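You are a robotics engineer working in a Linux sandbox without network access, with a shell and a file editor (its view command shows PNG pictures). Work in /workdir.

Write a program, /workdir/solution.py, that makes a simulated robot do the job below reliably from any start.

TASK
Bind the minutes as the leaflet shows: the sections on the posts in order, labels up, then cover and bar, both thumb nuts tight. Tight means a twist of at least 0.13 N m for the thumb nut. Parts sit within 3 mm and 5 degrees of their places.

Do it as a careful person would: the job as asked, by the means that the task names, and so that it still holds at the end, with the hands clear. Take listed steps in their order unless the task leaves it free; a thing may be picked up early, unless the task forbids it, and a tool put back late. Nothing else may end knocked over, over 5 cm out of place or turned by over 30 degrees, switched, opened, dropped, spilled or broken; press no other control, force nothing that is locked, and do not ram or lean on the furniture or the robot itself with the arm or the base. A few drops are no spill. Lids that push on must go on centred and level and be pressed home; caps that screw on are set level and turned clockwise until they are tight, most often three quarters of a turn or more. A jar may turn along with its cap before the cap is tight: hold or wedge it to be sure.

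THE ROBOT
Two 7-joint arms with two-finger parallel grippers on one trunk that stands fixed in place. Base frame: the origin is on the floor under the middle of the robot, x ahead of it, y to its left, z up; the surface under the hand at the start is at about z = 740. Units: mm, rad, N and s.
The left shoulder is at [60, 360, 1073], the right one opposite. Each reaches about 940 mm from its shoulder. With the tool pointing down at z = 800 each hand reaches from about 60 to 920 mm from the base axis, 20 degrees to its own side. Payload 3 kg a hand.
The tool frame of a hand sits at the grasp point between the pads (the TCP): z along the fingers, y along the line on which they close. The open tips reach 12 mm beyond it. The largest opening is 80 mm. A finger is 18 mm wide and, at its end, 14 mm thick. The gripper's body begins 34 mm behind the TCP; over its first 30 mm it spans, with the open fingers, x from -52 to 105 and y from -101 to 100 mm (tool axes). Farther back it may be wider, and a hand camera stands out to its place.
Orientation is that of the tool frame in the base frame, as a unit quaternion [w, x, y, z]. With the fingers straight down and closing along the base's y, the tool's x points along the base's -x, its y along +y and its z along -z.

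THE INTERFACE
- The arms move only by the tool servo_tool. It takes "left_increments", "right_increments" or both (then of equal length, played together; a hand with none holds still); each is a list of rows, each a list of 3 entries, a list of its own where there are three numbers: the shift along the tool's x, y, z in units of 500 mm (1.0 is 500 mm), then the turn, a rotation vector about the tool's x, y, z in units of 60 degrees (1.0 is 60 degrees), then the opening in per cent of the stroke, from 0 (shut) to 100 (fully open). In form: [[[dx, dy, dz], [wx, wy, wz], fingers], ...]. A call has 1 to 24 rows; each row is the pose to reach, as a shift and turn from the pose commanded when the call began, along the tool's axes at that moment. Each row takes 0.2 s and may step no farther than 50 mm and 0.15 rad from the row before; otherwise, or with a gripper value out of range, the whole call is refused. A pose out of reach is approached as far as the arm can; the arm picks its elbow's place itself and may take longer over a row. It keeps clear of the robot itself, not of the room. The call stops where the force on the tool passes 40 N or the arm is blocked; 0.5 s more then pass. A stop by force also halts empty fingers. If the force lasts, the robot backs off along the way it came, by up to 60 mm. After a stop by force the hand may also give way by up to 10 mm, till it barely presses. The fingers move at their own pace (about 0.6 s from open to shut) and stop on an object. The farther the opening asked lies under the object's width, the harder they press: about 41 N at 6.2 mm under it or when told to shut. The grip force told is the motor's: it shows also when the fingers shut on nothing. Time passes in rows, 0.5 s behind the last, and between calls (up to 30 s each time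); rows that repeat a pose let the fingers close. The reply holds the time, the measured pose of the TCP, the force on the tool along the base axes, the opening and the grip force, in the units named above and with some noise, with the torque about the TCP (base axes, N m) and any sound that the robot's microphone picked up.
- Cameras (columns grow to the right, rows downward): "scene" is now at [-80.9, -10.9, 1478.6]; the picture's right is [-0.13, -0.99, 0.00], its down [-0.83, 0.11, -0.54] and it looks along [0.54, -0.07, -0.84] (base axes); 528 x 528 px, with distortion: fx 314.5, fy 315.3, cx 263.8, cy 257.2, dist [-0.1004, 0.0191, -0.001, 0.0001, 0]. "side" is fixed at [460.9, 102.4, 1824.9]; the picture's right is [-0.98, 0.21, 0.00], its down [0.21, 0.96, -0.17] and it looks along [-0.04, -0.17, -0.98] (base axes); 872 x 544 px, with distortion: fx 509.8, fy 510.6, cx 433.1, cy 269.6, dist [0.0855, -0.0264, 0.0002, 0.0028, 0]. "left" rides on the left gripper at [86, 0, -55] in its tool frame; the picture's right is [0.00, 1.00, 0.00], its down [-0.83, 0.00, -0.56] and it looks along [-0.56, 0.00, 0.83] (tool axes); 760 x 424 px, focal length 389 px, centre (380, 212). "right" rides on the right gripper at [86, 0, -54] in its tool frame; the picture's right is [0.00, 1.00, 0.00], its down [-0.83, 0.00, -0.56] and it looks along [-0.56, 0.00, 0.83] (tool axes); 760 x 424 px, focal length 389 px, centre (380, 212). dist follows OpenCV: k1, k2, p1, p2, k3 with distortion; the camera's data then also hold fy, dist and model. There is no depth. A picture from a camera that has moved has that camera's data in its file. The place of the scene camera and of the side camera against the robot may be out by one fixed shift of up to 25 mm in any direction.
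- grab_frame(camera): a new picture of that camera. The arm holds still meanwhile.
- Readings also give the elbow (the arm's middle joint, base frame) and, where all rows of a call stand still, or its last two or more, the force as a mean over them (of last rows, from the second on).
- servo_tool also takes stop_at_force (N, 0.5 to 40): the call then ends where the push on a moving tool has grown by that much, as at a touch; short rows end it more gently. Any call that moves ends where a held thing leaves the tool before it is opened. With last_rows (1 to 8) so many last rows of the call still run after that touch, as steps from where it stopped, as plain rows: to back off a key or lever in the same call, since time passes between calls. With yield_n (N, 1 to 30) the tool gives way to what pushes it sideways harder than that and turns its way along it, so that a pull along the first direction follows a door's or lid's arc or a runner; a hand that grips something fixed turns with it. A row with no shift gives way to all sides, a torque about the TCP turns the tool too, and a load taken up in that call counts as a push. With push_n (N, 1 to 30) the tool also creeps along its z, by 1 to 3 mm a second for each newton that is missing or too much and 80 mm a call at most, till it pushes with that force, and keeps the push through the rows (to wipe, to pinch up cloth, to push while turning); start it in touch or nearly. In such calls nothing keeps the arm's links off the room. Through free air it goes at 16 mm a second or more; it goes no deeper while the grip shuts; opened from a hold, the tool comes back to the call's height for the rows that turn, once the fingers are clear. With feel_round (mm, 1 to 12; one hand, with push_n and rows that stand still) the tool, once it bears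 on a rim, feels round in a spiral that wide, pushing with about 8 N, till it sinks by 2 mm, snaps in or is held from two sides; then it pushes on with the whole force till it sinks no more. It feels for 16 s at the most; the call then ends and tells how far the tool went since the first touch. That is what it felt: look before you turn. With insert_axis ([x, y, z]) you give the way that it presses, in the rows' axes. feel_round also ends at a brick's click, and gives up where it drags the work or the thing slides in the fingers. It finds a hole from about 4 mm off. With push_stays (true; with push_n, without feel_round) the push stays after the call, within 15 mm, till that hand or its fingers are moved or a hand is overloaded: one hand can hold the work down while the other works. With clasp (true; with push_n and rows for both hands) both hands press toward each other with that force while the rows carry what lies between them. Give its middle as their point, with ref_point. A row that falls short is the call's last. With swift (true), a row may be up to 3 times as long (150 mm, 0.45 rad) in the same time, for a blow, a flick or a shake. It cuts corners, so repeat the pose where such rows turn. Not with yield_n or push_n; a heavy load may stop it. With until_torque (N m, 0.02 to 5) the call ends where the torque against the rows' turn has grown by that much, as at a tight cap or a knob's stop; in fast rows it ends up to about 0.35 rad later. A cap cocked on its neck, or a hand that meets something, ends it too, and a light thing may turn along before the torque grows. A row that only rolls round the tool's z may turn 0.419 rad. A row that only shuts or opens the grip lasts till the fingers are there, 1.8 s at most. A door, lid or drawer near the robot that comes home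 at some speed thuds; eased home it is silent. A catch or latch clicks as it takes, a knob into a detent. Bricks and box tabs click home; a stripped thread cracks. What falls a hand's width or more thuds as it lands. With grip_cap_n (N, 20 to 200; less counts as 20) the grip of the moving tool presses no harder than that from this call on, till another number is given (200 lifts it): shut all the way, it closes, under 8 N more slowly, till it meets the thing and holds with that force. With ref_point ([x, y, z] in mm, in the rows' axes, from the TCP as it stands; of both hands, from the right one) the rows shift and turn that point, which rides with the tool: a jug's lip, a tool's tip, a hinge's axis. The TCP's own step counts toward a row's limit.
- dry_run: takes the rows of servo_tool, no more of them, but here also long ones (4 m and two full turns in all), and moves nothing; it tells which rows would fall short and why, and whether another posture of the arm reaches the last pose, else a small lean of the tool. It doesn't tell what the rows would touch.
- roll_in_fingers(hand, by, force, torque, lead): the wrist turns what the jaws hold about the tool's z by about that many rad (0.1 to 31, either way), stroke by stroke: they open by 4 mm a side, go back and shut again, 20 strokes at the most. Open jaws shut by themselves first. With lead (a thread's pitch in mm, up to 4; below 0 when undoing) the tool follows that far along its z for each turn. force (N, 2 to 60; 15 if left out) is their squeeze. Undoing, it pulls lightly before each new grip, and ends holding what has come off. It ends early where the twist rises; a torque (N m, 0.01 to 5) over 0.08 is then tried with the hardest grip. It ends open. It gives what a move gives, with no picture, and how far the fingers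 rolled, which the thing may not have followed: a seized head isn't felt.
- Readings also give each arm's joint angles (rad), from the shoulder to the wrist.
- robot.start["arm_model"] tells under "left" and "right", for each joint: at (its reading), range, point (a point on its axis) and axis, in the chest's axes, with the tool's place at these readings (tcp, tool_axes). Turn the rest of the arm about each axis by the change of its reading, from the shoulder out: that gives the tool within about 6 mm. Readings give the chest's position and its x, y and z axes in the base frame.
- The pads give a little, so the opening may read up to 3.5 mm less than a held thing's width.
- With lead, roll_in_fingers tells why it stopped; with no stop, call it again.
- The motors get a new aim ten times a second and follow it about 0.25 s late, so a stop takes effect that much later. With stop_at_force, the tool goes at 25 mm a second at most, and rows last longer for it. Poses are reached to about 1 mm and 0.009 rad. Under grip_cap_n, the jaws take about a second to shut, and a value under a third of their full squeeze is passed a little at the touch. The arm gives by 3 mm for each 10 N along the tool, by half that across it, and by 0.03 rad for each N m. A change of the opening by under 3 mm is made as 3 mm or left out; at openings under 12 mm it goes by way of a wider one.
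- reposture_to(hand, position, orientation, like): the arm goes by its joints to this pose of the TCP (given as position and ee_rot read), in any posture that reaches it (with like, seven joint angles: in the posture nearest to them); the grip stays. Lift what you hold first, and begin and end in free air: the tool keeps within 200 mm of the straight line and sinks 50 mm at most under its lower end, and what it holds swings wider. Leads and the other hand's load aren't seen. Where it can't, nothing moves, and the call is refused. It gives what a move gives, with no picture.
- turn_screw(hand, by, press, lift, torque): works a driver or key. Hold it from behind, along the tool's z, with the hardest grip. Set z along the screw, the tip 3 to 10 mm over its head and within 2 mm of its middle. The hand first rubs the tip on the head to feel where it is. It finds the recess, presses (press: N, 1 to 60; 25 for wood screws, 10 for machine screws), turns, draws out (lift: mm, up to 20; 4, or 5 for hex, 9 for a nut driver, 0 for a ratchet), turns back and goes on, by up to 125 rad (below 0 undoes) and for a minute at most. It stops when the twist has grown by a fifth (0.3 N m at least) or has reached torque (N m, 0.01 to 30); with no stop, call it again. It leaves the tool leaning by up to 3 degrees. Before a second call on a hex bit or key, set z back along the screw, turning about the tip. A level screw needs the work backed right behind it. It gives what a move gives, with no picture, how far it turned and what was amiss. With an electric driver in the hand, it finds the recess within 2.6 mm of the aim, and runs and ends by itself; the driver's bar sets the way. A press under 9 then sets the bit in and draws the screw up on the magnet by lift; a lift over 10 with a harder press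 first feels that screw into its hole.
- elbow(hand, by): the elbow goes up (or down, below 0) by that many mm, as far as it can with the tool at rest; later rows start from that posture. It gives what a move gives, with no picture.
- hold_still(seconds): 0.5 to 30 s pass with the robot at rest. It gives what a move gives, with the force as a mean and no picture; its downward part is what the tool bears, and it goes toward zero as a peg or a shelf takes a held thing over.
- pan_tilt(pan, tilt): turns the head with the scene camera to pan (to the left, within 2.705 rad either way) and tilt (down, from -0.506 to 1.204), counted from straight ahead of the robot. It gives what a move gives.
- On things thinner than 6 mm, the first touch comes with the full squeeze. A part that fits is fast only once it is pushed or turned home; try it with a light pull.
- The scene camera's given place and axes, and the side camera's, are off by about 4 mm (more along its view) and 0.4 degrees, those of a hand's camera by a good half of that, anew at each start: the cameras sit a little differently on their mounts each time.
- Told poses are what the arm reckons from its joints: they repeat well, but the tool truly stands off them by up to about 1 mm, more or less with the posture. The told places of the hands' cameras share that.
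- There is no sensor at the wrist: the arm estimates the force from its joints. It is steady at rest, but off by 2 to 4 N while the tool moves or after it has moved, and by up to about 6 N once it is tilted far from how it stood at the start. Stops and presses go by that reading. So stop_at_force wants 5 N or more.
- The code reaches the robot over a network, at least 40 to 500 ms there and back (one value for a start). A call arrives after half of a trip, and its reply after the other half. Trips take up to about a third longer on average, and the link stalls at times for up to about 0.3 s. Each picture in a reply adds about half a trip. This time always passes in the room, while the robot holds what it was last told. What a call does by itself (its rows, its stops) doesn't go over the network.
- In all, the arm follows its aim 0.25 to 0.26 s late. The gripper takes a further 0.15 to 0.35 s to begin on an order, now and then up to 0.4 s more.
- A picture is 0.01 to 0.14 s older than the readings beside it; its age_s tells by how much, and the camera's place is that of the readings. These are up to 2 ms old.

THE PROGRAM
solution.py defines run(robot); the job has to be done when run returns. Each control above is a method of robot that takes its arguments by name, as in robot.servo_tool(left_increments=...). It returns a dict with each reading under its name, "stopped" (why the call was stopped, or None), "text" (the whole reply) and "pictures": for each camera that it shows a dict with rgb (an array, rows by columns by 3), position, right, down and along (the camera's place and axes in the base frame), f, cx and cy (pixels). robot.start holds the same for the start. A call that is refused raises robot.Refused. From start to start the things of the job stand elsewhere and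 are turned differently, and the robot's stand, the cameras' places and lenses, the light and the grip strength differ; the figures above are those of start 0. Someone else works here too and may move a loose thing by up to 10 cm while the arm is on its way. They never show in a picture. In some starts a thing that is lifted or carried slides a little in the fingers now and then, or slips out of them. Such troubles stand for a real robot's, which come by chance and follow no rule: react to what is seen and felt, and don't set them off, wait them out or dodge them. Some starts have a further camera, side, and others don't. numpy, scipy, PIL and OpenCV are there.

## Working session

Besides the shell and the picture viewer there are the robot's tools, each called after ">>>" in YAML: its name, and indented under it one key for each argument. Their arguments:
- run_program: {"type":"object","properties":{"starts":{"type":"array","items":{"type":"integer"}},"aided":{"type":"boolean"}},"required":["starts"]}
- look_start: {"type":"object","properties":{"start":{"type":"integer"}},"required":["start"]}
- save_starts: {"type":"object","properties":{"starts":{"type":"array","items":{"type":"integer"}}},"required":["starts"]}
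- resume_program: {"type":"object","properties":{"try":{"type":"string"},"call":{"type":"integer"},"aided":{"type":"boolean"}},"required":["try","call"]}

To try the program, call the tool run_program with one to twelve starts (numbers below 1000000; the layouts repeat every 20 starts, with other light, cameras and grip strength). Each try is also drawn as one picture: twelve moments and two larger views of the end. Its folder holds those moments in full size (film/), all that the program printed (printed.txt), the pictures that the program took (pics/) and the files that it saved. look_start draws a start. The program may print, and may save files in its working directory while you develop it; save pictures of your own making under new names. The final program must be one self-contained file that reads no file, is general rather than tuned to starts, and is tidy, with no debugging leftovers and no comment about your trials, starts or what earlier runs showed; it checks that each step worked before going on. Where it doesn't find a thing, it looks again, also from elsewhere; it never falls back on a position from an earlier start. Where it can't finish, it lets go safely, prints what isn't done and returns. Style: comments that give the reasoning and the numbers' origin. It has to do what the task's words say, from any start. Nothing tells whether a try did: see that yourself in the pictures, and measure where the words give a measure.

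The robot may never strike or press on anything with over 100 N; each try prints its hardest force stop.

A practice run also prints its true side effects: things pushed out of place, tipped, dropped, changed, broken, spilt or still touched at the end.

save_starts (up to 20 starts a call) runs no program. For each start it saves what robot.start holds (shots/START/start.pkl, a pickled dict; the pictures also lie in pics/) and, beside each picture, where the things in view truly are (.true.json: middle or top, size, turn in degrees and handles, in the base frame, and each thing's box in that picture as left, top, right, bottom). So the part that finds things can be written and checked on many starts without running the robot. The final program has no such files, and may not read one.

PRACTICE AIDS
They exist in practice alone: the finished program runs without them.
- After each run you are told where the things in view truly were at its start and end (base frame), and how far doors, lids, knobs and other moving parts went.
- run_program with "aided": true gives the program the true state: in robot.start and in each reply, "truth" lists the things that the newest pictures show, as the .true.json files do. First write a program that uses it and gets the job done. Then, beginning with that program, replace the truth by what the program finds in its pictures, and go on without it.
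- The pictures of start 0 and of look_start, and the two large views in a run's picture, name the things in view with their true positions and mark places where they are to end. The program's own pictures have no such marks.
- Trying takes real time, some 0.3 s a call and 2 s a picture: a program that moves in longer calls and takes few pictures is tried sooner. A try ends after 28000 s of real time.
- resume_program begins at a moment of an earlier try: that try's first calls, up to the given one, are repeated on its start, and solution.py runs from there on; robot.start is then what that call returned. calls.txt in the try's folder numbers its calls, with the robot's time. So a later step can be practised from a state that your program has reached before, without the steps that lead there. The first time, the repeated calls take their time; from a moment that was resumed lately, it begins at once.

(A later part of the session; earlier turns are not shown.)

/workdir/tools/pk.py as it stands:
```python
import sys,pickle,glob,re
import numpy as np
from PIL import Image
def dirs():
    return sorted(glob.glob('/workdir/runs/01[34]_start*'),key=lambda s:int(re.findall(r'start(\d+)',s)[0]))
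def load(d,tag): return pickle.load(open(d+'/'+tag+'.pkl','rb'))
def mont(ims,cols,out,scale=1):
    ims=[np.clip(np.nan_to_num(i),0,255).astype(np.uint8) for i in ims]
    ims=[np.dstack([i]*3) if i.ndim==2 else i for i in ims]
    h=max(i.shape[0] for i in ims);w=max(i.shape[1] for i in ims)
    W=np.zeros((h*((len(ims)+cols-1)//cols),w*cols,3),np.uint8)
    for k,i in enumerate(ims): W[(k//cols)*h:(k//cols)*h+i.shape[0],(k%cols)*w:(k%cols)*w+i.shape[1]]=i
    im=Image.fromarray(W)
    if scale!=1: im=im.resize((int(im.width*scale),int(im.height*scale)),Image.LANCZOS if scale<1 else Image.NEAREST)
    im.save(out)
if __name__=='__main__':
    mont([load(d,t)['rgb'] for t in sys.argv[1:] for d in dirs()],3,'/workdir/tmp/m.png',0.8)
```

```bash
cd /workdir; cat src/b_see.py; cat src/c_find.py
```

```text
# ---------------------------------------------------------------- outlines

def circle(centre, radius, axes=np.eye(3), count=48):
    a = np.linspace(0, 2 * np.pi, count, endpoint=False)
    return centre + radius * (np.outer(np.cos(a), axes[:, 0]) + np.outer(np.sin(a), axes[:, 1]))


def outline(view, points, count=72):
    """Evenly spaced pixels round the silhouette of a convex body, and their outward normals."""
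    hull = cv2.convexHull(view.project(points).astype(np.float32))[:, 0].astype(float)
    hull = np.vstack([hull, hull[:1]])
    run = np.r_[0, np.cumsum(np.linalg.norm(np.diff(hull, axis=0), axis=1))]
    s = np.linspace(0, run[-1], count, endpoint=False)
    pixels = np.column_stack([np.interp(s, run, hull[:, k]) for k in (0, 1)])
    along = np.roll(pixels, -1, 0) - np.roll(pixels, 1, 0)
    normals = along[:, ::-1] * [1, -1] / np.linalg.norm(along, axis=1)[:, None]
    return pixels, normals * np.sign(np.sum(normals * (pixels - pixels.mean(0))))


def colours_at(image, pixels):
    flat = np.asarray(pixels, float).reshape(-1, 2)[:, ::-1].T
    found = [ndimage.map_coordinates(image[..., k], flat, order=1, mode="nearest") for k in range(3)]
    return np.stack(found, -1).reshape(np.shape(pixels)[:-1] + (3,))


def outline_score(view, pixels, normals, shifts):
    """How well an outline fits at each shift, from 0 to 1: a step across it, calm just outside."""
    at = pixels + np.asarray(shifts, float)[..., None, :]
    inner, outer, near, far = (colours_at(view.smooth, at + t * normals) for t in (-1.0, 1.0, 3.0, 8.0))
    step, *unrest = (np.linalg.norm(outer - other, axis=-1) for other in (inner, near, far))
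    return np.mean(step / (step + 0.8 * sum(unrest) + 8.0), -1)


def fit_outline(view, pixels, normals, reach):
    """The shift in pixels, at most `reach`, that lays an outline on the picture's edges, and its score."""
    grid = np.stack(np.mgrid[-reach:reach + 1, -reach:reach + 1], -1).reshape(-1, 2).astype(float)
    scores = outline_score(view, pixels, normals, grid)
    shift, score = grid[np.argmax(scores)], float(scores.max())
    # To a fraction of a pixel: along each normal, the edge is where the colour has gone half the
    # way from the outside's. Blur makes things look a little larger or smaller, so the size is free.
    t, fit = np.arange(3.0, -1.6, -0.25), np.r_[shift, 0.0]
    for _ in range(3):
        across = colours_at(view.smooth, pixels[:, None] + fit[:2] + (t + fit[2])[:, None] * normals[:, None])
        change = np.linalg.norm(across - across[:, :3].mean(1, keepdims=True), axis=-1)
        change = np.maximum.accumulate(change, axis=1) + 1e-6 * np.arange(len(t))
        edge = np.array([np.interp(c[-1] / 2, c, t) for c in change])
        trust = change[:, -1] / (change[:, -1] + 12.0)
        fit = fit + least_squares(lambda s: np.r_[trust * (normals @ s[:2] + s[2] - edge), 0.5 * (fit[2] + s[2])],
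                                  np.zeros(3), loss="soft_l1", f_scale=0.3).x
    return fit[:2], score


# ---------------------------------------------------------------- finding the parts

def patches(view, mask, z):
    """The mask's patches laid on the level plane z, each as (frame, length, width, filled share)."""
    mask = cv2.morphologyEx(mask.astype(np.uint8), cv2.MORPH_OPEN, np.ones((3, 3), np.uint8))
    for contour in cv2.findContours(mask, cv2.RETR_EXTERNAL, cv2.CHAIN_APPROX_NONE)[0]:
        if len(contour) < 20 or view.ray(contour[:, 0])[:, 2].max() > -0.2:
            continue
        points = view.on_plane(contour[:, 0], z * Z)[:, :2].astype(np.float32)
        middle, (a, b), yaw = cv2.minAreaRect(points)
        yaw = (yaw + (0 if a >= b else 90) + 90) % 180 - 90
        yield Frame([*middle, z], yaw), max(a, b), min(a, b), cv2.contourArea(points) / max(a * b, 1)


def find_plate(view, z):
    """The navy back (or cover) as a frame at its middle. The blue section has far less red in it."""
    for level in (0.12, 0.05, 0.2, -0.02):
        for frame, length, width, filled in patches(view, (view.blue > level) & (view.red > -0.5), z):
            if abs(length - PLATE[0]) < 12 and abs(width - PLATE[1]) < 12 and filled > 0.85:
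                return frame
    return None


def find_bar(view, z):
    """The bar: a grey strip, lighter than the board and less yellow than its wooden rests."""
    grey = (np.abs(view.red) < 0.25) & (view.blue > -0.25) & (view.blue < 0.12)
    for level in np.median(view.light) * np.array([1.3, 1.15, 1.5, 1.0, 1.8]):
        for frame, length, width, filled in patches(view, grey & (view.light > level), z):
            if abs(length - BAR[0]) < 10 and abs(width - BAR[1]) < 6 and filled > 0.75:
                return frame
    return None


def pixels_per_mm(view, point):
    return view.f[0] / ((point - view.position) @ view.axes[:, 2])


def find_hole(view, centre, reach_mm, radius=HOLE_R, axes=np.eye(3)):
    """The pixel of a round hole's middle, sought round the guess `centre`, and the fit's score."""
    pixels, normals = outline(view, circle(centre, radius, axes), 36)
    shift, score = fit_outline(view, pixels, normals, int(np.ceil(reach_mm * pixels_per_mm(view, centre))))
    return view.project(centre) + shift, score


def find_tip(view, top, reach_mm):
    """The same for the top of a post, by the silhouette of its bright, threaded end."""
    body = np.vstack([circle(top, POST_TOP_R), circle(top - POST_CHAMFER * Z, POST_R),
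                      circle(top - 8 * Z, POST_R)])
    pixels, normals = outline(view, body)
    aim = view.project(top)
    keep = normals @ unit(view.project(top - Z) - aim) < 0.35
    shift, score = fit_outline(view, pixels[keep], normals[keep],
                               int(np.ceil(reach_mm * pixels_per_mm(view, top))))
    return aim + shift, score


def brass(view):
    return (view.blue < -0.55) & (view.red > 0.0) & (view.red < 0.5)


def fit_nut(view, top, reach_mm):
    """The middle of a nut's top face near the guess `top`, or None: a brass disc with a dark hole."""
    for reach in (reach_mm, 1.5):
        pixels, normals = outline(view, np.vstack([circle(top, NUT_R), circle(top - NUT_H * Z, NUT_R)]))
        aim = view.project(top)
        keep = normals @ (view.project(top - Z) - aim) <= 0.02
        hole = outline(view, circle(top, NUT_HOLE_R), 24)
        shift, _ = fit_outline(view, np.vstack([pixels[keep], hole[0]]), np.vstack([normals[keep], hole[1]]),
                               int(np.ceil(reach * pixels_per_mm(view, top))))
        top = view.on_plane(aim + shift, top)
    face = view.sample(circle(top, 0.6 * NUT_R)[None], view.smooth)[0]
    middle = view.sample(circle(top, 0.7)[None], view.smooth)[0]
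    is_nut = np.mean(tint(face)[:, 1] < -0.45) > 0.9 and middle.mean() < 0.8 * face.mean()
    return top if is_nut else None


def find_nuts(view, z):
    """The tops of the nuts that lie flat with their top at height z."""
    found = []
    for frame, length, width, _ in patches(view, brass(view), z):
        if 16 < width < 32 and length < 48:
            top = fit_nut(view, frame.origin, 10.0)
            if top is not None and all(np.linalg.norm(top - other) > NUT_R for other in found):
                found.append(top)
    return found


def fit_pair(view, pixels, middle, axes):
    """Two holes or tips from their pixels. Their known gap gives the distance; they may be turned
    about the z of `axes`. Returns their middle and that turn in degrees."""
    def miss(q):
        return (view.project(q[:3] + PAIR @ (axes @ rot(Z, q[3])).T) - pixels).ravel()
    q = least_squares(miss, np.r_[middle, 0.0]).x
    return q[:3], float(q[3])


# The direction of each colour in the plane of tint(), in degrees; they lie 26 or more apart.
HUES = {"red": -15, "orange": -58, "yellow": -84, "green": -128, "blue": 151, "purple": 48, "navy": 100}


def hue_gaps(red, blue):
    """Degrees between a tint and each of HUES, along the last axis."""
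    hue = np.degrees(np.arctan2(blue, red))[..., None]
    return np.abs((hue - np.array(list(HUES.values())) + 180) % 360 - 180)


def read_leaflet(view, foot):
    """The sections' colours in the leaflet's order, or None. `foot` is a frame on the line before
    which the leaflet stands. Each step draws the new sheet in full colour, the older ones pale."""
    rows, columns = np.indices(view.light.shape)
    pixels = np.dstack([columns, rows])
    behind = foot.local(view.on_plane(pixels, foot.at(0, 0, SECTION_HEIGHT + 15)))[..., 0] > -25
    strength, name = np.hypot(view.red, view.blue), np.argmin(hue_gaps(view.red, view.blue), -1)
    places = []
    for k in range(SECTIONS):
        mask = behind & (name == k) & (strength > 0.3)
        if mask.sum() < 200:
            return None
        mask = ndimage.binary_opening(mask & (strength > 0.7 * np.percentile(strength[mask], 90)))
        labels, count = ndimage.label(mask)
        largest = labels == 1 + np.argmax(np.bincount(labels.ravel(), minlength=2)[1:])
        if count == 0 or largest.sum() < 150:
            return None
        page = view.on_plane(pixels[largest].mean(0), foot.at(40), foot.R @ LEAFLET_NORMAL)
        places.append(foot.local(page)[1:] * [-1, 1])          # to the right and up, for a reader
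    # The six steps fill two rows of three; the page may stand askew, so find the rows' slope first.
    def rows_at(turn):
        turned = np.array(places) @ rot(Z, turn)[:2, :2]
        by_height = np.argsort(-turned[:, 1]).reshape(2, 3)
        spread = np.ptp(turned[by_height, 1], axis=1).max()
        return spread, [k for row in by_height for k in row[np.argsort(turned[row, 0])]]
    spread, order = min(rows_at(turn) for turn in range(-25, 26))
    return [list(HUES)[k] for k in order] if spread < 20 else None


def edge_map(view, frame, reach_x, reach_y, navy=False):
    """How well the top edge of an upright sheet fits at each place of a level frame, from 0 to 1.
    A section shows its white pages there, the cover its navy. Returns ys, xs and the map."""
    length, width = (PLATE[0], PLATE_T) if navy else (SECTION_LENGTH, SECTION_T)
    half = int(length / 4)
    xs = 2.0 * np.arange(-half - reach_x // 2, half + reach_x // 2 + 1)
    ys = 0.5 * np.arange(-2 * reach_y - 20, 2 * reach_y + 21)
    grid = frame.points(np.dstack([*np.meshgrid(xs, ys), np.zeros((len(ys), len(xs)))]))
    level = view.sample(grid, 100 * view.blue if navy else view.smooth.min(-1))
    side = int(width + 3)
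    ridge = np.nan_to_num(np.minimum(level - np.roll(level, side, 0), level - np.roll(level, -side, 0)))
    ridge = np.maximum(ridge, 0) / (np.abs(ridge) + 12.0)
    fit = ndimage.uniform_filter(ndimage.uniform_filter1d(ridge, 3, 0), (int(2 * width) - 3, 2 * half + 1))
    return ys[20:-20], xs[half:-half], fit[20:-20, half:-half]


def find_edge(view, guess, reach_x, reach_y, navy=False):
    """The frame at the middle of one sheet's top edge, and the fit's score."""
    best = None
    for turn in (0.0, -1.0, 1.0):
        frame = Frame(guess.origin, guess.yaw + turn)
        ys, xs, fit = edge_map(view, frame, reach_x, reach_y, navy)
        i, j = np.unravel_index(np.argmax(fit), fit.shape)
        if best is None or fit[i, j] > best[1] + 0.02:
            best = Frame(frame.at(xs[j], ys[i]), frame.yaw), float(fit[i, j])
    return best


def find_edges(view, guess):
    """The top edges of all sections in the rack, the nearest to the binder first."""
    best = 0.0, []
    for turn in np.arange(-12.0, 12.1, 1.0):
        frame = Frame(guess.origin, guess.yaw + turn)
        ys, xs, fit = edge_map(view, frame, 100, 220)
        profile = fit.max(1)
        peaks = np.flatnonzero((profile == ndimage.maximum_filter1d(profile, 81)) & (profile > 0.3))
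        peaks = np.sort(peaks[np.argsort(-profile[peaks])[:SECTIONS]])[::-1]
        if profile[peaks].sum() > best[0]:
            best = profile[peaks].sum(), [Frame(frame.at(xs[np.argmax(fit[i])], ys[i]), frame.yaw) for i in peaks]
    return best[1]


def face_and_tab(view, edge):
    """From the label's side: the tint of a section's face, and the x of its index tab's middle."""
    xs = np.arange(-100.0, 101.0, 2.0)
    face, above = (view.sample(edge.points([[[x, SECTION_T / 2, z] for x in xs] for z in zs]), view.smooth)
                   for zs in ((-6, -9, -12), (5, 6.5, 8)))
    colour = np.nanmedian(tint(face).reshape(-1, 2), 0)
    gap = np.nan_to_num(np.linalg.norm(tint(above) - colour, axis=-1).mean(0), nan=1.0)
    return colour, xs[np.argmin(ndimage.uniform_filter1d(gap, int(TAB_WIDTH / 2), mode="constant", cval=1.0))]
```

```bash
cd /workdir; sed -n 1,270p src/d_job.py
```

```text
# ---------------------------------------------------------------- the job

HIGH = 1120.0           # a hand at this height clears the leaflet, the tallest thing here
CARRY = 326.0           # over the board: a hanging sheet's foot is then 25 mm over the other tabs
HOOK_TILT = 35.0        # steeper, a hole's rim slides off the post's flat top
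ROOM = 300.0            # from the posts to the rack, for the tilted hand and its wrist
FINGER, FINGER_TIP = (18.0, 14.0), 12.0     # a fingertip's width and thickness; its end beyond the TCP
LOW = 90.0              # over the board: fingertips and a held nut clear the posts and their nuts
NUT_GRIP = 2.5          # from a nut's top up to the TCP; the fingertips stay 4 mm over the board
PITCH = 0.8             # the posts are M5
TIGHT = 0.13            # N m, as the task asks
# The hand as boxes in the tool frame: the fingertips (open by 40 mm), the fingers and the body.
HAND = np.array([[[-9, -34, -34], [9, 34, 12]], [[-14, -50, -99], [14, 50, -12]],
                 [[-52, -101, -300], [105, 101, -34]]])
ACROSS = rot(Z, -90) @ DOWN     # fingers down, closing along x, camera on the left


class Job:
    def __init__(self, robot):
        self.robot = robot
        self.left, self.right = Arm(robot, "left"), Arm(robot, "right")
        self.floor = BOARD_Z        # height of the board's top
        self.stack = PLATE_T        # height of what lies on the posts, with the back
        self.posts = None           # frame between the two tips; its y points to the spine
        self.home = None            # where that frame was at first
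        self.bar = None             # frame on the bar's top, on its rests
        self.nut_on = [False, False]
        self.slots = {}             # colour: (frame on the top edge, x of the tab)

    # ------------------------------------------------------------ looking round

    def look_from(self, arm, eye, target, right=Y, height=0.0, **options):
        arm.travel(*camera_pose(np.array(eye, float), target, right), height, **options)
        return arm.look()

    def park(self, arm):
        side = 1.0 if arm is self.left else -1.0
        arm.travel(np.array([420.0, 430.0 * side, HIGH]), DOWN, HIGH)

    def find_back(self):
        self.park(self.right)
        self.left.fingers(80.0)
        for x, y in ((480, 80), (480, -60), (600, 60), (380, 60), (480, 220)):
            view = self.look_from(self.left, [x - 100, y, self.floor + 480], [x, y, self.floor], height=HIGH)
            plate = find_plate(view, self.floor + PLATE_T)
            if plate is not None:
                self.posts = Frame(plate.at(0, PLATE[1] / 2 - POST_TO_SPINE, POST_H - PLATE_T), plate.yaw)
                return
        raise Trouble("the binder's back is not in sight")

    def tips_in(self, view, reach):
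        found = [find_tip(view, top, reach) for top in self.posts.points(PAIR)]
        return np.array([pixel for pixel, _ in found]), min(score for _, score in found)

    def feel_tips(self, P):
        """Steep views leave the height in doubt by 2 mm, so two fingertips rest on the posts' tips."""
        hand = self.left
        hand.asked = POST_GAP - FINGER[1]
        hand.travel(P.at(0, 0, FINGER_TIP + 8), P.R @ ACROSS, P.origin[2] + 45)
        before = hand.force
        hand.lift(-12, step=3.0, settle=2)
        height, touched = hand.p_now[2] - FINGER_TIP, hand.p_now[2] - hand.p[2] > 0.8
        print("touch", height, hand.p_now - hand.p, hand.force - before)
        hand.asked = 80.0
        hand.lift(40)
        return height if touched else None

    def calibrate(self):
        """The left camera sits some mm off its told place, and the posts want half a mm. Seen from
        four sides, the two tips tell both where they are and where the camera is."""
        P, views, pixels = self.posts, [], []
        for p, R in ((P.at(15, 0, 45), P.R @ DOWN), (P.at(0, -15, 45), P.R @ ACROSS),
                     (P.at(-15, 0, 45), P.R @ rot(Z, -150) @ DOWN), self.watch_pose()):
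            self.left.travel(p, R, P.origin[2] + (45 if views else 150), settle=3)
            view = self.left.look()
            tips, score = self.tips_in(view, 8.0)
            if score > 0.5:
                views.append(view)
                pixels.append(tips)
        if len(views) < 3:
            return False

        def miss(q, height, doubt):
            tips = Frame(q[6:9], q[9]).points(PAIR)
            for view in views:
                view.set_mount(q[:6])
            seen = np.ravel([view.project(tips) - at for view, at in zip(views, pixels)])
            # In units of what is to be expected: 0.5 px, and 2.5 mm and 0.004 rad for the mount.
            return np.r_[seen / 0.5, q[:3] / 2.5, q[3:6] / 0.004, (q[8] - height) / doubt]
        fit = least_squares(miss, np.r_[np.zeros(6), P.origin, P.yaw], x_scale="jac", args=(P.origin[2], 2.0))
        print("calibration", fit.x.round(3), np.abs(fit.fun).max().round(1))
        height = self.feel_tips(Frame(fit.x[6:9], fit.x[9])) if np.abs(fit.fun).max() < 5 else None
        if height is None:
            return False
        fit = least_squares(miss, fit.x, x_scale="jac", args=(height, 0.15))
        print("calibration", fit.x.round(3), np.abs(fit.fun).max().round(1))
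        self.left.mount, self.posts = fit.x[:6], Frame(fit.x[6:9], fit.x[9])
        self.floor = fit.x[8] - POST_H
        return True

    def board(self, x, y, z=0.0):
        """A point over the board, counted from the posts' first place."""
        return self.home.at(x, y, z - POST_H)

    def survey_left(self):
        """Views of the board's left part, where the bar and the nuts lie; each from a new place."""
        for x, y, z in ((-15, 150, 430), (40, 220, 380), (40, 60, 380), (-60, 220, 400), (-60, 30, 430)):
            yield self.look_from(self.left, self.board(x - 70, y, z), self.board(x, y), self.home.R @ Y,
                                 self.floor + 200)

    def find_bar(self):
        for view in self.survey_left():
            self.bar = find_bar(view, self.floor + BAR_TOP)
            if self.bar is not None:
                return view
        raise Trouble("the bar is not in sight")

    def find_nuts(self, count):
        nuts = []
        for view in self.survey_left():
            seen = find_nuts(view, self.floor + NUT_H)
            nuts = seen + [old for old in nuts if all(np.linalg.norm(old - new) > NUT_R for new in seen)]
            if len(nuts) >= count:
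                break
        return nuts[:count]

    def read_order(self):
        for x, y, z in ((-85, -50, 410), (-120, 20, 440), (-120, -120, 440), (-160, -50, 480)):
            view = self.look_from(self.left, self.board(x, y, z), self.board(295, y, 150), self.home.R @ Y,
                                  self.floor + 300)
            order = read_leaflet(view, self.leaflet_foot())
            if order:
                return order
        raise Trouble("the leaflet could not be read")

    def leaflet_foot(self):
        """The leaflet stands behind the board, whose far edge is 125 mm from the binder's middle."""
        return Frame(self.board(140, 0), self.home.yaw)

    def read_rack(self):
        """Which colour stands in which slot. The cover is in the slot that shows no white pages."""
        guess = Frame(self.board(-15, -320, SECTION_HEIGHT), self.home.yaw)
        for x, y in ((-25, 200), (-50, 160), (10, 240), (-25, 100)):
            view = self.look_from(self.right, guess.at(x, y, 255), guess.at(x + 30, y - 190), guess.R @ Y, HIGH)
            edges = find_edges(view, guess)
            if len(edges) < SECTIONS:
                continue
            first = edges[0]
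            local = first.local([edge.origin for edge in edges])
            index = np.round(-local[:, 1] / SLOT_PITCH).astype(int)
            if np.abs(local[:, 1] + index * SLOT_PITCH).max() > 8 or index[-1] > SECTIONS:
                continue
            middle = np.median(local[:, 0])
            edges = [Frame(first.at(middle, y), first.yaw) for y in local[:, 1]]
            colours, tabs = zip(*(face_and_tab(view, edge) for edge in edges))
            gaps = hue_gaps(*np.transpose(colours))[:, :SECTIONS]
            which, names = linear_sum_assignment(np.nan_to_num(gaps, nan=180.0) ** 2)
            print("rack", gaps[which, names].round(), np.array(tabs))
            if gaps[which, names].max() < 40:
                self.slots = {list(HUES)[n]: (edges[k], tabs[k]) for k, n in zip(which, names)}
                free = min(set(range(SECTIONS + 1)) - set(index))
                self.slots["navy"] = Frame(first.at(middle, -free * SLOT_PITCH, 2), first.yaw), None
                return
        raise Trouble("the sections in the rack could not be told apart")

    # ------------------------------------------------------------ the binder on the board

    def watch_pose(self):
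        """From here the left camera looks along the holes of a tilted sheet, clear of the right hand."""
        return camera_pose(self.posts.at(0, 118, 130), self.posts.at(0, -12, 0), self.posts.R @ X)

    def measure_posts(self, reach=4.0):
        """Follows the posts as the loose binder shifts. The tips' gap has to give their known height."""
        for x, y, more in ((0, 118, 0), (0, 60, 4), (30, 100, 10), (-30, 80, 20)):
            P = self.posts
            view = self.look_from(self.left, P.at(x, y, 130), P.at(x, y - 130 * (y / 118) ** 0.5), P.R @ X,
                                  P.origin[2] + 45, settle=3)
            tips, score = self.tips_in(view, reach + more)
            seen, turn = fit_pair(view, tips, P.origin, P.R)
            print("posts", (seen - P.origin).round(1), round(turn, 2), round(score, 2))
            if score > 0.45 and abs(seen[2] - P.origin[2]) < 1.2:
                self.posts = Frame(view.on_plane(tips, P.origin).mean(0), P.yaw + turn)
                return view
        raise Trouble("the posts are not in sight")

    def push_back(self, distance):
        """The back lies loose. Two fingertips push it by its posts, away from the rack."""
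        P, R = self.posts, self.home.R @ ACROSS
        self.left.fingers(POST_GAP - 14.0)          # a fingertip is 14 thick and 18 wide
        self.left.travel(P.at(0, -20, -24), R, P.origin[2] + 45)
        way = self.home.R @ Y
        stopped = self.left.go(P.at(0, -9 - POST_R, -24) + distance * way, step=8.0)
        self.posts = Frame(self.left.p + (9 + POST_R) * way + 24 * Z, self.home.yaw)
        self.left.follow([(self.left.p - 8 * way, R), (self.left.p - 8 * way + 80 * Z, R)])
        self.left.fingers(80.0)
        self.measure_posts(8.0)

    # ------------------------------------------------------------ sheets

    def pick_sheet(self, colour):
        """Takes a sheet by its top edge, beside the tab. Returns the x of that grip on the sheet."""
        edge, tab = self.slots[colour]
        navy = colour == "navy"
        self.right.fingers(80.0)
        for x, reach_x, reach_y in ((-25, 0, 10), (-25, 110, 14), (20, 110, 18)):
            view = self.look_from(self.right, edge.at(x, 0, 255), edge.at(x + 35), edge.R @ Y, self.floor + CARRY)
            seen, score = find_edge(view, edge, reach_x, reach_y, navy)
            print("edge", edge.local(seen.origin).round(1), round(score, 2))
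            if score > 0.4:
                break
        else:
            raise Trouble(f"the {colour} sheet is not in its slot")
        clear = TAB_WIDTH / 2 + 9 + 6           # half a tab, half a finger and a margin
        grip = 0.0 if navy or abs(tab) > clear else tab - np.sign(tab or 1) * clear
        self.right.asked = 22.0                 # the open fingers then fit between the neighbours
        self.right.travel(seen.at(grip, 0, 35), seen.R @ DOWN, self.floor + CARRY)
        self.right.go(seen.at(grip, 0, -9), step=15.0, settle=1)
        self.right.fingers(0.0, rows=4)
        print("grip", self.right.opening, self.right.force)
        self.right.go(np.r_[self.right.p[:2], self.floor + CARRY], step=25.0)
        return grip

    def see_holes(self, mouth, axes, thickness, reach):
        """The middle between the held sheet's holes, on its underside, and the sheet's turn."""
        view = self.left.look()
        top = mouth + thickness * axes[:, 2]
        found = [find_hole(view, top + axes @ p, reach, axes=axes) for p in PAIR]
        middle, turn = fit_pair(view, np.array([pixel for pixel, _ in found]), top, axes)
        score = min(score for _, score in found)
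        print("holes", self.posts.local(middle - thickness * axes[:, 2]).round(1), (middle - top).round(1), round(turn, 2), round(score, 2), self.right.force)
        if score < 0.4 or np.linalg.norm(middle - top) > 2 * reach:
            return None, 0.0
        return middle - thickness * axes[:, 2], turn

    def hook(self, grip, thickness):
        """Sets the holes of the held sheet on the tips, guided by the left camera."""
        P, hand = self.posts, self.right
        axes = P.R @ rot(X, -HOOK_TILT)             # of the sheet: along the spine, to it, its normal
        R = P.R @ rot(X, 90 - HOOK_TILT) @ DOWN
        lever = axes @ [grip, 9 - HOLE_TO_EDGE, thickness / 2]      # from the holes to the hand
        if hand.R[2, 2] < -0.99:
            hand.go(np.r_[P.at(grip, -170)[:2], hand.p[2]])
        hand.go(P.at(0, -35, 45) + lever, R)
        reach = 14.0
        for y, z in ((-2, 17), (1, 4), (1, 4), (1, 4)):
            aim = P.at(0, y, z)
            hand.go(aim + lever, R, step=12.0, settle=3)
            mouth, turn = self.see_holes(aim, axes, thickness, reach)
            if mouth is None:
                return False
            level = rot(axes[:, 2], -turn if abs(turn) > 0.3 else 0.0)
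            lever, R, reach = level @ (hand.p - mouth), level @ R, 5.0
            if z < 10 and abs(P.local(mouth)[0]) < 1.0 and abs(turn) < 0.6:
                break
        # Down till the rim rests on the tips, then toward the hand till it drops over them.
        hand.follow([(P.at(0, 1, -4.4) + lever, R), (P.at(0, -3.1, -5.4) + lever, R)], step=1.5, settle=1)
        mouth, _ = self.see_holes(P.at(0, -1.8, -2.9), axes, thickness, 3.0)
        return mouth is not None and 2.0 < (P.origin - mouth) @ axes[:, 2] < 5.0

    def lower(self):
        """Opens the fingers and lets the sheet's far edge down on the lower one. The sheet turns on
        the tips till it is flat enough to slide down the posts; then the finger is drawn away."""
        P, hand = self.posts, self.right
        hand.play([(hand.p, hand.R)] * 8, np.linspace(8, 80, 8))
        x = P.local(hand.p)[0]

        def pose(y, z):
            # The edge rests 15 mm from the fingertip. The hand steepens as it sinks, to stay off the board.
```

```bash
cd /workdir; sed -n 270,521p src/d_job.py; cat tools/dev.py tools/x6.py tools/lg.py tools/al.py
```

```text
            # The edge rests 15 mm from the fingertip. The hand steepens as it sinks, to stay off the board.
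            R = P.R @ rot(X, 90 - np.interp(z, (-27, 11, 40), (55, 46, 38))) @ DOWN
            return P.at(x, y, z) + R @ [0, 41, 3], R
        last = self.stack - POST_H + 23             # the finger's corner hangs 20 mm under that point
        way = [pose(-np.interp(z, (-27, 11, 21, 40), (139.5, 137.5, 136.5, 131)), z)
               for z in np.linspace(40, last, 8)]
        hand.follow(way + [pose(-160, last)], step=4.0, turn=0.03)
        hand.follow([(hand.p + 70 * Z, hand.R), (np.r_[P.at(x, -330)[:2], self.floor + CARRY], P.R @ DOWN)])

    def bind(self, colour):
        thickness = PLATE_T if colour == "navy" else SECTION_T
        self.left.travel(*self.watch_pose(), 0.0, settle=3)
        grip = self.pick_sheet(colour)
        for attempt in range(3):
            if self.right.opening < 1.0:
                raise Trouble(f"the {colour} sheet was lost")
            if self.hook(grip, thickness):
                break
            print("HOOK FAILED")
            self.right.lift(45, step=12.0)
            self.right.go(self.right.p + self.posts.R @ [0, -50, 40])
            self.measure_posts()
        else:
            raise Trouble(f"the {colour} sheet did not go on the posts")
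        self.lower()
        self.stack += thickness
        self.measure_posts()

    # ------------------------------------------------------------ bar

    def look_close(self, point, R):
        """A picture from 50 mm short of a grip. Parts and posts are all measured from this offset,
        so what is left of the camera's error is the same for both and drops out."""
        self.left.travel(point + R @ [-20, 0, -50], R, self.floor + LOW, settle=3)
        return self.left.look()

    def see_pair(self, view, guess, find, reach):
        """The frame between two holes or tips that lie level at the height of `guess`, or None."""
        found = [find(view, point, reach) for point in guess.points(PAIR)]
        a, b = view.on_plane(np.array([pixel for pixel, _ in found]), guess.origin)
        print("pair", guess.local((a + b) / 2).round(1), round(np.linalg.norm(b - a), 1), [round(s, 2) for _, s in found])
        if min(score for _, score in found) < 0.4 or abs(np.linalg.norm(b - a) - POST_GAP) > 1.5:
            return None
        return Frame((a + b) / 2, np.degrees(np.arctan2(*(b - a)[1::-1])))

    def pick_bar(self):
        """Takes the bar between its holes. Returns where the hand holds it, in the bar's frame."""
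        hand = self.left
        for _ in range(3):
            hand.asked = BAR[1] + 14
            B = self.see_pair(self.look_close(self.bar.origin, self.bar.R @ DOWN), self.bar, find_hole, 5.0)
            if B is not None:
                hand.go(B.at(0, 0, 20), B.R @ DOWN)
                hand.go(B.at(0, 0, 4.5), step=8.0, settle=3, stop_at_force=10)
                hand.fingers(0.0, rows=4)
                grip = B.local(hand.p_now) * [1, 0, 1]
                hand.lift(70, step=15.0)
                print("bar grip", hand.opening, grip)
                hand.look()
                if abs(hand.opening - BAR[1]) < 4:
                    return grip
            hand.fingers(80.0)
            self.find_bar()
        raise Trouble("the bar could not be picked up")

    def lay_bar(self):
        hand = self.left
        self.posts = P = self.see_pair(self.look_close(self.posts.origin, self.posts.R @ DOWN),
                                       self.posts, find_tip, 3.0) or self.posts
        grip = self.pick_bar()
        hand.travel(P.at(*grip) + 30 * Z, P.R @ DOWN, self.floor + LOW)
        hand.lift(-22, step=8.0, settle=3)
        hand.look()
        stopped = hand.lift(-13, step=1.5, settle=1, stop_at_force=8)
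        print("bar down", stopped, hand.p_now - P.at(*grip), hand.force)
        if stopped:
            raise Trouble("the bar did not go on the posts")
        hand.fingers(BAR[1] + 16, rows=3)
        self.bar = None
        hand.lift(50)
        hand.fingers(80.0)
        self.measure_posts()

    # ------------------------------------------------------------ nuts

    def obstacles(self, others):
        """Points on top of what stands on and behind the board, with the nuts at `others`."""
        def grid(xs, ys, z):
            return [[x, y, z] for x in np.arange(xs[0], xs[1] + 1, 4.0) for y in np.arange(ys[0], ys[1] + 1, 4.0)]
        points = [self.posts.points(grid((-108, 108), (-138, 14), self.stack - POST_H))]
        points += [circle(tip + 4 * Z, NUT_R) if self.nut_on[end] else circle(tip, POST_R)
                   for end, tip in enumerate(self.posts.points(PAIR))]
        points += [circle(top, NUT_R) for top in others]
        points += [self.rests.points(grid((x - 6, x + 6), (-30, 30), -BAR_T)) for x in (-65, 65)]
        if self.bar is not None:
            points.append(self.bar.points(grid((-90, 90), (-10, 10), 0)))
        page = [[0.7 * (z + 9), y, z] for y in range(-400, 401, 20) for z in range(0, 260, 10)]
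        return np.vstack(points + [self.leaflet_foot().points(page)])

    def nut_grips(self, top, others):
        """Orientations of the hand for gripping a nut, the roomiest and plainest first."""
        points, ranked = self.obstacles(others), []
        for yaw in range(-165, 16, 15):
            for lean in (0, -8, 8, -15, 15):
                R = self.home.R @ rot(Z, yaw) @ DOWN @ rot(Y, lean)
                q = (points - top - NUT_GRIP * Z) @ R
                room = min(np.maximum(low - q, q - high).max(1).min() for low, high in HAND)
                ranked.append((min(room, 12.0) - 0.25 * abs(lean) - 0.01 * abs(yaw), R, room, yaw, lean))
        ranked.sort(key=lambda entry: -entry[0])
        print("grips", self.home.local(top).round(), [(round(float(e[2]), 1),) + e[3:] for e in ranked[:2]])
        return [e[1] for e in ranked]

    def pick_nut(self, index=0):
        """Takes one of the loose nuts. Returns the way from its top to the TCP."""
        hand = self.left
        for _ in range(4):
            top, others = self.nuts[index], self.nuts[:index] + self.nuts[index + 1:]
            R = next((R for R in self.nut_grips(top, others)[:25] if hand.reaches(top, R)), None)
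            if R is None:
                break
            hand.asked = 2 * NUT_R + 16
            top = fit_nut(self.look_close(top, R), top, 6.0)
            if top is not None:
                hand.go(top + 20 * Z)
                hand.go(top + NUT_GRIP * Z, step=8.0, settle=3, stop_at_force=10)
                hand.fingers(0.0, rows=4)
                grip = hand.p_now - top
                grip -= R[:, 1] * (grip @ R[:, 1])          # the closing fingers centre the nut
                hand.lift(LOW - NUT_H, step=15.0)
                print("nut grip", hand.opening, grip, hand.reply["left_grasp_force"])
                if abs(hand.opening - 2 * NUT_R) < 4:
                    self.nuts = others
                    return grip
            hand.fingers(80.0)
            self.nuts, index = self.find_nuts(len(self.nuts)), 0
        raise Trouble("a thumb nut could not be picked up")

    def clear_nuts(self):
        """Moves nuts out of the back's way and from beside the bar's middle, to beyond the bar."""
        for _ in range(5):
            in_way = [k for k, (x, y, _) in enumerate(self.rests.local(top) for top in self.nuts)
                      if (abs(x) < 135 and y < 0) or np.hypot(x, y) < 55]
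            if not in_way:
                return
            grip = self.pick_nut(in_way[0])
            spots = [self.rests.at(x, y, NUT_H - BAR_TOP) for y in (100, 150) for x in (0, -65, 65)]
            spot = next(s for s in spots if all(np.linalg.norm(s - top) > 60 for top in self.nuts))
            self.left.travel(spot + grip + 10 * Z, self.left.R, self.floor + LOW)
            self.left.lift(-10, step=4.0, settle=1, stop_at_force=10)
            self.left.fingers(2 * NUT_R + 16, rows=3)
            self.left.lift(40)
            self.nuts.append(spot)

    def set_nut(self, end):
        """Sets a nut on one post, where it sinks by 5 mm to the thread's start. Returns that tip."""
        hand = self.left
        tip = self.posts.points(PAIR)[end]
        view = self.look_close(tip, self.home.R @ DOWN)
        pixel, score = find_tip(view, tip, 5.0)
        print("tip", view.on_plane(pixel, tip) - tip, round(score, 2))
        if score < 0.45:
            raise Trouble("tip not seen")
        tip = view.on_plane(pixel, tip)
        grip = self.pick_nut()
        over = tip + grip + NUT_H * Z
        hand.travel(over + 16 * Z, hand.R, self.floor + LOW, settle=3)
        hand.look()
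        hand.go(over + 3 * Z, step=8.0, settle=2)
        stopped = hand.go(over - 5 * Z, step=1.0, settle=1, stop_at_force=6)
        print("nut down", hand.p_now - over, hand.force)
        if hand.p_now[2] > over[2] - 3:
            raise Trouble("a thumb nut did not go on its post")
        hand.fingers(2 * NUT_R + 14, rows=3)
        self.nut_on[end] = True
        return tip

    def stroke(self, axis, drift):
        """One clockwise stroke of 240 degrees. Returns the twist at its end, or None without a nut."""
        hand = self.left

        def roll(yaws):
            return hand.follow([(hand.p, self.home.R @ rot(Z, yaw) @ DOWN) for yaw in yaws], turn=0.4, settle=1)
        if roll([-70, 50]):
            return None
        hand.fingers(0.0, rows=2, grip_cap_n=32)
        if abs(hand.opening - 2 * NUT_R) > 4:
            return None
        hand.go(axis + drift)
        if roll([-70, -190]) or abs(hand.opening - 2 * NUT_R) > 4:
            return None
        held, force = hand.reply["left_moment"][2], hand.reply["left_grasp_force"]
        hand.fingers(2 * NUT_R + 14)
        print("%.2f" % (held - hand.reply["left_moment"][2]), end=" ")
        return held - hand.reply["left_moment"][2]

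    def screw_down(self, end, tip):
        hand = self.left
        axis = tip + (self.stack + BAR_T + NUT_H + 4.5 - POST_H) * Z
        hand.go(axis, self.home.R @ rot(Z, -70) @ DOWN, step=5.0)
        firm = 0
        for count in range(16):
            away = (self.home.points(PAIR)[end] - axis) * [1, 1, 0]
            drift = np.clip(away, -1, 1) * (count > 1 and np.linalg.norm(away) < 10)
            twist = self.stroke(axis, drift)
            if twist is None:
                raise Trouble("lost the nut")
            axis = axis + drift
            firm = firm + 1 if twist > TIGHT else 0
            if firm == 2:
                break
        print("strokes", count + 1)
        hand.follow([(hand.p + 50 * Z, hand.R), (hand.p + 50 * Z, self.home.R @ ACROSS)], grip_cap_n=200)
        hand.look()

    # ------------------------------------------------------------ all of it

    def push_home(self):
        P, hand, R = self.posts, self.left, self.home.R @ ACROSS
        hand.travel(P.at(0, 31, -16), R, P.origin[2] + 45)
        hand.go(P.origin * [1, 0, 1] + self.home.origin * [0, 1, 0] + self.home.R @ [0, 21, -16], step=8.0)
        hand.follow([(hand.p + 8 * Y, R), (hand.p + 8 * Y + 80 * Z, R)])
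        self.posts = self.home
        self.measure_posts(8.0)

    def prepare(self):
        self.find_back()
        if not self.calibrate():
            raise Trouble("the posts could not be measured")
        self.home = self.posts
        self.order = self.read_order()
        print(self.order)
        self.find_bar()
        self.rests = self.bar
        self.nuts = self.find_nuts(2)
        self.clear_nuts()
        self.read_rack()
        first = max(self.home.local(edge.origin)[1] for edge, _ in self.slots.values())
        self.push_back(min(first + ROOM, self.home.local(self.bar.origin)[1] - 48))

    def do(self):
        self.prepare()
        for colour in self.order + ["navy"]:
            print("---", colour)
            self.bind(colour)
        self.park(self.right)
        self.push_home()
        self.lay_bar()
        for end in (0, 1):
            self.screw_down(end, self.set_nut(end))
        self.left.fingers(80.0)
        self.left.look()
        self.park(self.left)


import pickle, traceback
def save(job, tag):
    d = {k: v for k, v in job.__dict__.items() if k not in ('robot', 'left', 'right')}
    enc = lambda v: ('F', v.origin, v.yaw) if isinstance(v, Frame) else {k: enc(x) for k, x in v.items()} if isinstance(v, dict) else tuple(enc(x) for x in v) if isinstance(v, tuple) else v
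    d = enc(d); d['arms'] = [(a.p, a.R, a.asked, a.mount) for a in (job.left, job.right)]
    pickle.dump(d, open(tag + '.pkl', 'wb'))
    print('saved', tag, 'clock', job.robot.hold_still(seconds=0.5)['clock'])
def restore(robot, path):
    job = Job(robot); d = pickle.load(open(path, 'rb'))
    dec = lambda v: (Frame(v[1], v[2]) if len(v) == 3 and isinstance(v[0], str) and v[0] == 'F' else tuple(dec(x) for x in v)) if isinstance(v, tuple) else {k: dec(x) for k, x in v.items()} if isinstance(v, dict) else v
    for a, s in zip((job.left, job.right), d.pop('arms')): a.p, a.R, a.asked, a.mount = s
    job.__dict__.update(dec(d)); return job
def T(arm, name):
    return [(t['centre'], t.get('yaw'), t.get('tilt'), t.get('foot_top_z')) for t in arm.reply.get('truth', []) if name in t['name']]
np.set_printoptions(precision=2, suppress=True, linewidth=200)
class Logged:
    def __init__(s, robot): s._r = robot; s.log = []; s.start = robot.start; s.Refused = robot.Refused; s.n = 0
    def __getattr__(s, name):
        f = getattr(s._r, name)
        def g(**kw):
            r = f(**kw); s.n += 1
            fr = traceback.extract_stack()[:-1]
            where = [x.name for x in fr if x.name not in ('play', 'follow', 'go', 'travel', 'run', 'do', '<module>', 'lift', 'fingers', 'look')][-2:]
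            s.log.append(dict(n=s.n, name=name, where=where, kw={k: v for k, v in kw.items() if 'incr' not in k}, reply={k: v for k, v in r.items() if k not in ('pictures',)}))
            if r.get('stopped') or 'sound' in r.get('text', '') or 'heard' in r.get('text', ''): print('!!', s.n, where[-1], str(r.get('stopped'))[:90], [l for l in r['text'].split('\n') if 'sound' in l or 'heard' in l])
            return r
        return g
    def dump(s): pickle.dump(s.log, open('log.pkl', 'wb'))
import builtins
_out = []
def print(*a, end='\n'): _out.append(' '.join(str(x) for x in a) + end)
def run(robot):
    robot = Logged(robot); job = Job(robot)
    try:
        job.do(); print('DONE')
    except Exception as e:
        print('FAILED at call', robot.n, traceback.format_exc()[-300:])
    robot.dump()
    open('out.txt', 'w').write(''.join(_out)); builtins.print(''.join(_out)[-350:])
    try: save(job, 'end')
    except Exception as e: builtins.print(e)
import sys,pickle,numpy as np
d=sys.argv[1]; a,b=int(sys.argv[2]),int(sys.argv[3]); side=sys.argv[4]; names=sys.argv[5:]
for e in pickle.load(open(d+'/log.pkl','rb')):
    if a<=e['n']<=b:
        r=e['reply']
        t=[(x['name'].split()[-1][:4],[int(v) for v in x['centre']],x.get('yaw'),x.get('tilt')) for x in r.get('truth',[]) if any(n in x['name'] for n in names) and 'centre' in x]
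        print(e['n'],e['name'][:5],e['where'][-1],r.get('clock'),r.get(side+'_position'),r.get(side+'_force'),r.get(side+'_opening'),str(r.get('stopped') or '')[:40],*t)
import sys,glob; sys.path.insert(0,'/workdir/tools')
from pk import *
for _f in sorted(glob.glob('/workdir/src/[a-y]_*.py')): exec(compile(open(_f).read(),_f,'exec'))
np.set_printoptions(precision=2,suppress=True,linewidth=200)
import json
from PIL import Image
def lp(f,mount=np.zeros(6)):
    f=f.replace('.png',''); j=json.load(open(f+'.json')); j['rgb']=np.array(Image.open(f+'.png').convert('RGB')); return View(j,mount)
def overlay(v,uv,pts,half=(20,25),k=6):
    u,w=np.round(uv).astype(int)
    im=cv2.resize(np.pad(v.rgb,((80,80),(80,80),(0,0)))[w+80-half[1]:w+80+half[1],u+80-half[0]:u+80+half[0]],None,fx=k,fy=k,interpolation=cv2.INTER_NEAREST)
    for q in pts: cv2.circle(im,tuple(np.round((q-[u-half[0],w-half[1]]+.5)*k).astype(int).tolist()),1,(0,255,255),-1)
    return im
def tipline(v,top,uv):
    body=np.vstack([circle(top,POST_TOP_R),circle(top-POST_CHAMFER*Z,POST_R),circle(top-8*Z,POST_R)])
    return outline(v,body,40)[0]+uv-v.project(top)
import pickle,os
def logof(d): return pickle.load(open(d+'/log.pkl','rb'))
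def grabs(d):
    """(log entry, png file) for each grab_frame; matched by camera position order"""
    L=[e for e in logof(d) if e['name']=='grab_frame']
    fs=sorted((f for f in glob.glob(d+'/pics/*.png') if not os.path.basename(f).startswith('000')),key=lambda f:int(os.path.basename(f).split('_')[0]))
    assert len(L)==len(fs),(len(L),len(fs))
    return list(zip(L,fs))
def truth(e,name): return [t for t in e['reply'].get('truth',[]) if name in t['name']]
```

View /workdir/start0/pics/000_scene.png

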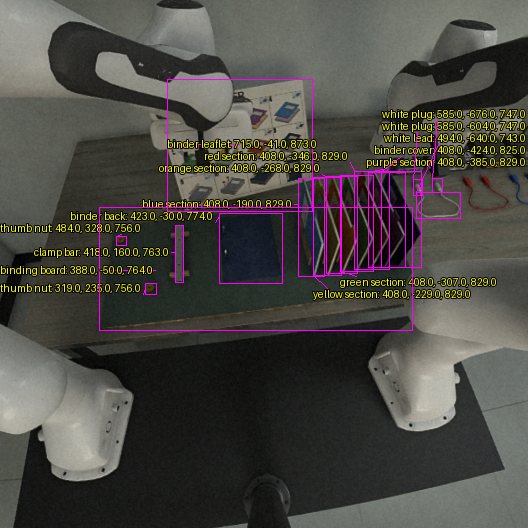

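```bash
cd /workdir; ls runs | tail -30; ls runs/026_start10; cat runs/026_start10/out.txt | tail -20; python tools/lg.py runs/026_start10 62 80 right section | cut -c1-420
```

```text
013_start1
013_start2
014_start3
014_start4
014_start5
014_start6
014_start7
014_start8
015_start0
016_start0
017_start0
018_start0
019_start0
020_start0
021_start0
022_start0
023_start3
024_start3
024_start4
025_start0
026_start10
026_start11
026_start12
026_start13
026_start14
026_start5
026_start6
026_start7
026_start8
026_start9
calls.txt
end.pkl
film
film.png
log.pkl
out.txt
pics
printed.txt
solution.py
posts [-0.2  4.5  0. ] -0.53 0.68
--- purple
edge [ 0.  -4.5  0. ] 0.82
grip 4.9 [-0.9 -0.3  0.1]
!! 72 hook stopped in row 3 (right hand): the held thing left the tool; the commanded pose is now the []
holes [ -2.1 -13.1  -6.3] [ -2.2 -11.1 -23.3] -11.31 0.55 [ 1.4 -1.1 -0.2]
holes [ 0.  -2.8 -7.1] [ -0.   -3.8 -11.1] 0.42 0.55 [-0.9 -1.4 -0.2]
HOOK FAILED
posts [-0.   0.   0.1] -0.02 0.62
FAILED at call 81 
  File "solution.py", line 1001, in run
    job.do(); print('DONE')
    ~~~~~~^^
  File "solution.py", line 956, in do
    self.bind(colour)
    ~~~~~~~~~^^^^^^^^
  File "solution.py", line 728, in bind
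    raise Trouble(f"the {colour} sheet was lost")
<run_path>.Trouble: the purple sheet was lost

62 servo look_from 103.3 [418.5, -69.0, 1073.5] [0.3, -0.7, -0.4] 79.8  ('sect', [422, 197, 755], -91.0, 0) ('sect', [408, -235, 829], 47.0, 90) ('sect', [408, -40, 829], 47.0, 90) ('sect', [408, -157, 829], 46.0, 90) ('sect', [408, -79, 829], 45.0, 90) ('sect', [408, -196, 829], 45.0, 90)
63 grab_ look_from None None None None  ('sect', [422, 197, 755], -91.0, 0) ('sect', [408, -235, 829], 47.0, 90) ('sect', [408, -40, 829], 47.0, 90) ('sect', [408, -157, 829], 46.0, 90) ('sect', [408, -79, 829], 45.0, 90) ('sect', [408, -196, 829], 45.0, 90)
64 servo bind 105.0 [418.4, -69.0, 1073.5] [0.3, -0.7, -0.4] 79.8  ('sect', [422, 197, 755], -91.0, 0) ('sect', [408, -235, 829], 47.0, 90) ('sect', [408, -40, 829], 47.0, 90) ('sect', [408, -157, 829], 46.0, 90) ('sect', [408, -79, 829], 45.0, 90) ('sect', [408, -196, 829], 45.0, 90)
65 servo pick_sheet 106.7 [418.6, -69.9, 1074.7] [-0.5, 0.1, -0.6] 79.8  ('sect', [422, 197, 755], -91.0, 0) ('sect', [408, -235, 829], 47.0, 90) ('sect', [408, -40, 829], 47.0, 90) ('sect', [408, -157, 829], 46.0, 90) ('sect', [408, -79, 829], 45.0, 90) ('sect', [408, -196, 829], 45.0, 90)
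66 servo look_from 108.4 [433.9, -229.8, 1066.4] [0.9, -0.7, 1.7] 79.8  ('sect', [422, 197, 755], -91.0, 0) ('sect', [408, -235, 829], 47.0, 90) ('sect', [408, -40, 829], 47.0, 90) ('sect', [408, -157, 829], 46.0, 90) ('sect', [408, -79, 829], 45.0, 90) ('sect', [408, -196, 829], 45.0, 90)
67 grab_ look_from None None None None  ('sect', [422, 197, 755], -91.0, 0) ('sect', [408, -235, 829], 47.0, 90) ('sect', [408, -40, 829], 47.0, 90) ('sect', [408, -157, 829], 46.0, 90) ('sect', [408, -79, 829], 45.0, 90) ('sect', [408, -196, 829], 45.0, 90)
68 servo pick_sheet 111.0 [405.5, -234.0, 933.8] [0.5, -1.6, 1.5] 22.0  ('sect', [422, 197, 755], -91.0, 0) ('sect', [408, -235, 829], 47.0, 90) ('sect', [408, -40, 829], 47.0, 90) ('sect', [408, -157, 829], 46.0, 90) ('sect', [408, -79, 829], 45.0, 90) ('sect', [408, -196, 829], 45.0, 90)
69 servo pick_sheet 112.3 [406.4, -234.0, 889.5] [-1.0, 0.3, 0.0] 22.0  ('sect', [422, 197, 755], -91.0, 0) ('sect', [408, -235, 829], 47.0, 90) ('sect', [408, -40, 829], 47.0, 90) ('sect', [408, -157, 829], 46.0, 90) ('sect', [408, -79, 829], 45.0, 90) ('sect', [408, -196, 829], 45.0, 90)
70 servo pick_sheet 114.1 [406.4, -234.1, 889.5] [-0.9, -0.3, 0.1] 4.9  ('sect', [422, 197, 755], -91.0, 0) ('sect', [408, -234, 830], 90.0, 90) ('sect', [408, -40, 829], 47.0, 90) ('sect', [408, -157, 829], 46.0, 90) ('sect', [408, -79, 829], 46.0, 90) ('sect', [408, -196, 829], 45.0, 90)
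71 servo pick_sheet 116.2 [406.4, -234.5, 1074.6] [-0.8, 0.5, -1.5] 4.9  ('sect', [422, 197, 755], -91.0, 0) ('sect', [408, -234, 1015], 44.0, 90) ('sect', [408, -40, 829], 55.0, 90) ('sect', [408, -157, 829], 54.0, 90) ('sect', [408, -79, 829], 54.0, 90) ('sect', [408, -196, 829], 53.0, 90)
72 servo hook 117.2 [410.2, -137.2, 1074.7] [1.2, -0.3, 0.1] 0.0 stopped in row 3 (right hand): the held  ('sect', [422, 197, 755], -91.0, 0) ('sect', [415, -150, 913], 74.0, 174) ('sect', [408, -40, 829], 52.0, 90) ('sect', [408, -156, 830], 90.0, 91) ('sect', [408, -79, 829], 90.0, 90) ('sect', [408, -196, 829], 90.0, 90)
73 servo hook 119.4 [420.5, 126.4, 919.8] [-0.6, -1.1, 0.1] 0.0  ('sect', [422, 197, 755], -91.0, 0) ('sect', [415, -152, 912], 74.0, 180) ('sect', [408, -40, 829], 48.0, 90) ('sect', [408, -157, 829], 90.0, 90) ('sect', [408, -79, 829], 46.0, 90) ('sect', [408, -197, 829], -90.0, 90)
74 servo hook 121.4 [420.7, 159.0, 890.9] [1.4, -1.1, -0.2] 0.0  ('sect', [422, 197, 755], -91.0, 0) ('sect', [415, -152, 912], 74.0, 180) ('sect', [408, -40, 829], 48.0, 90) ('sect', [408, -157, 829], 90.0, 90) ('sect', [408, -79, 829], 46.0, 90) ('sect', [408, -197, 829], -90.0, 90)
75 grab_ see_holes None None None None  ('sect', [422, 197, 755], -91.0, 0) ('sect', [415, -152, 912], 74.0, 180) ('sect', [408, -40, 829], 48.0, 90) ('sect', [408, -157, 829], 90.0, 90) ('sect', [408, -79, 829], 46.0, 90) ('sect', [408, -197, 829], -90.0, 90)
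76 servo hook 123.3 [449.1, 175.6, 900.0] [-0.9, -1.4, -0.2] 0.0  ('sect', [422, 197, 755], -91.0, 0) ('sect', [415, -152, 912], 74.0, 180) ('sect', [408, -40, 829], 48.0, 90) ('sect', [408, -157, 829], 90.0, 90) ('sect', [408, -79, 829], 46.0, 90) ('sect', [408, -197, 829], -90.0, 90)
77 grab_ see_holes None None None None  ('sect', [422, 197, 755], -91.0, 0) ('sect', [415, -152, 912], 74.0, 180) ('sect', [408, -40, 829], 48.0, 90) ('sect', [408, -157, 829], 90.0, 90) ('sect', [408, -79, 829], 46.0, 90) ('sect', [408, -197, 829], -90.0, 90)
78 servo bind 124.8 [448.8, 175.2, 944.5] [0.5, 1.0, -0.9] 0.0  ('sect', [422, 197, 755], -91.0, 0) ('sect', [415, -152, 912], 74.0, 180) ('sect', [408, -40, 829], 48.0, 90) ('sect', [408, -157, 829], 90.0, 90) ('sect', [408, -79, 829], 46.0, 90) ('sect', [408, -197, 829], -90.0, 90)
79 servo bind 125.8 [448.2, 126.2, 985.0] [2.1, 0.0, -0.8] 0.0  ('sect', [422, 197, 755], -91.0, 0) ('sect', [415, -152, 912], 74.0, 180) ('sect', [408, -40, 829], 48.0, 90) ('sect', [408, -157, 829], 90.0, 90) ('sect', [408, -79, 829], 46.0, 90) ('sect', [408, -197, 829], -90.0, 90)
80 servo look_from 127.3 [448.2, 124.8, 984.9] [1.8, -0.8, -0.8] 0.0  ('sect', [422, 197, 755], -91.0, 0) ('sect', [415, -152, 912], 74.0, 180) ('sect', [408, -40, 829], 48.0, 90) ('sect', [408, -157, 829], 90.0, 90) ('sect', [408, -79, 829], 46.0, 90) ('sect', [408, -197, 829], -90.0, 90)
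```

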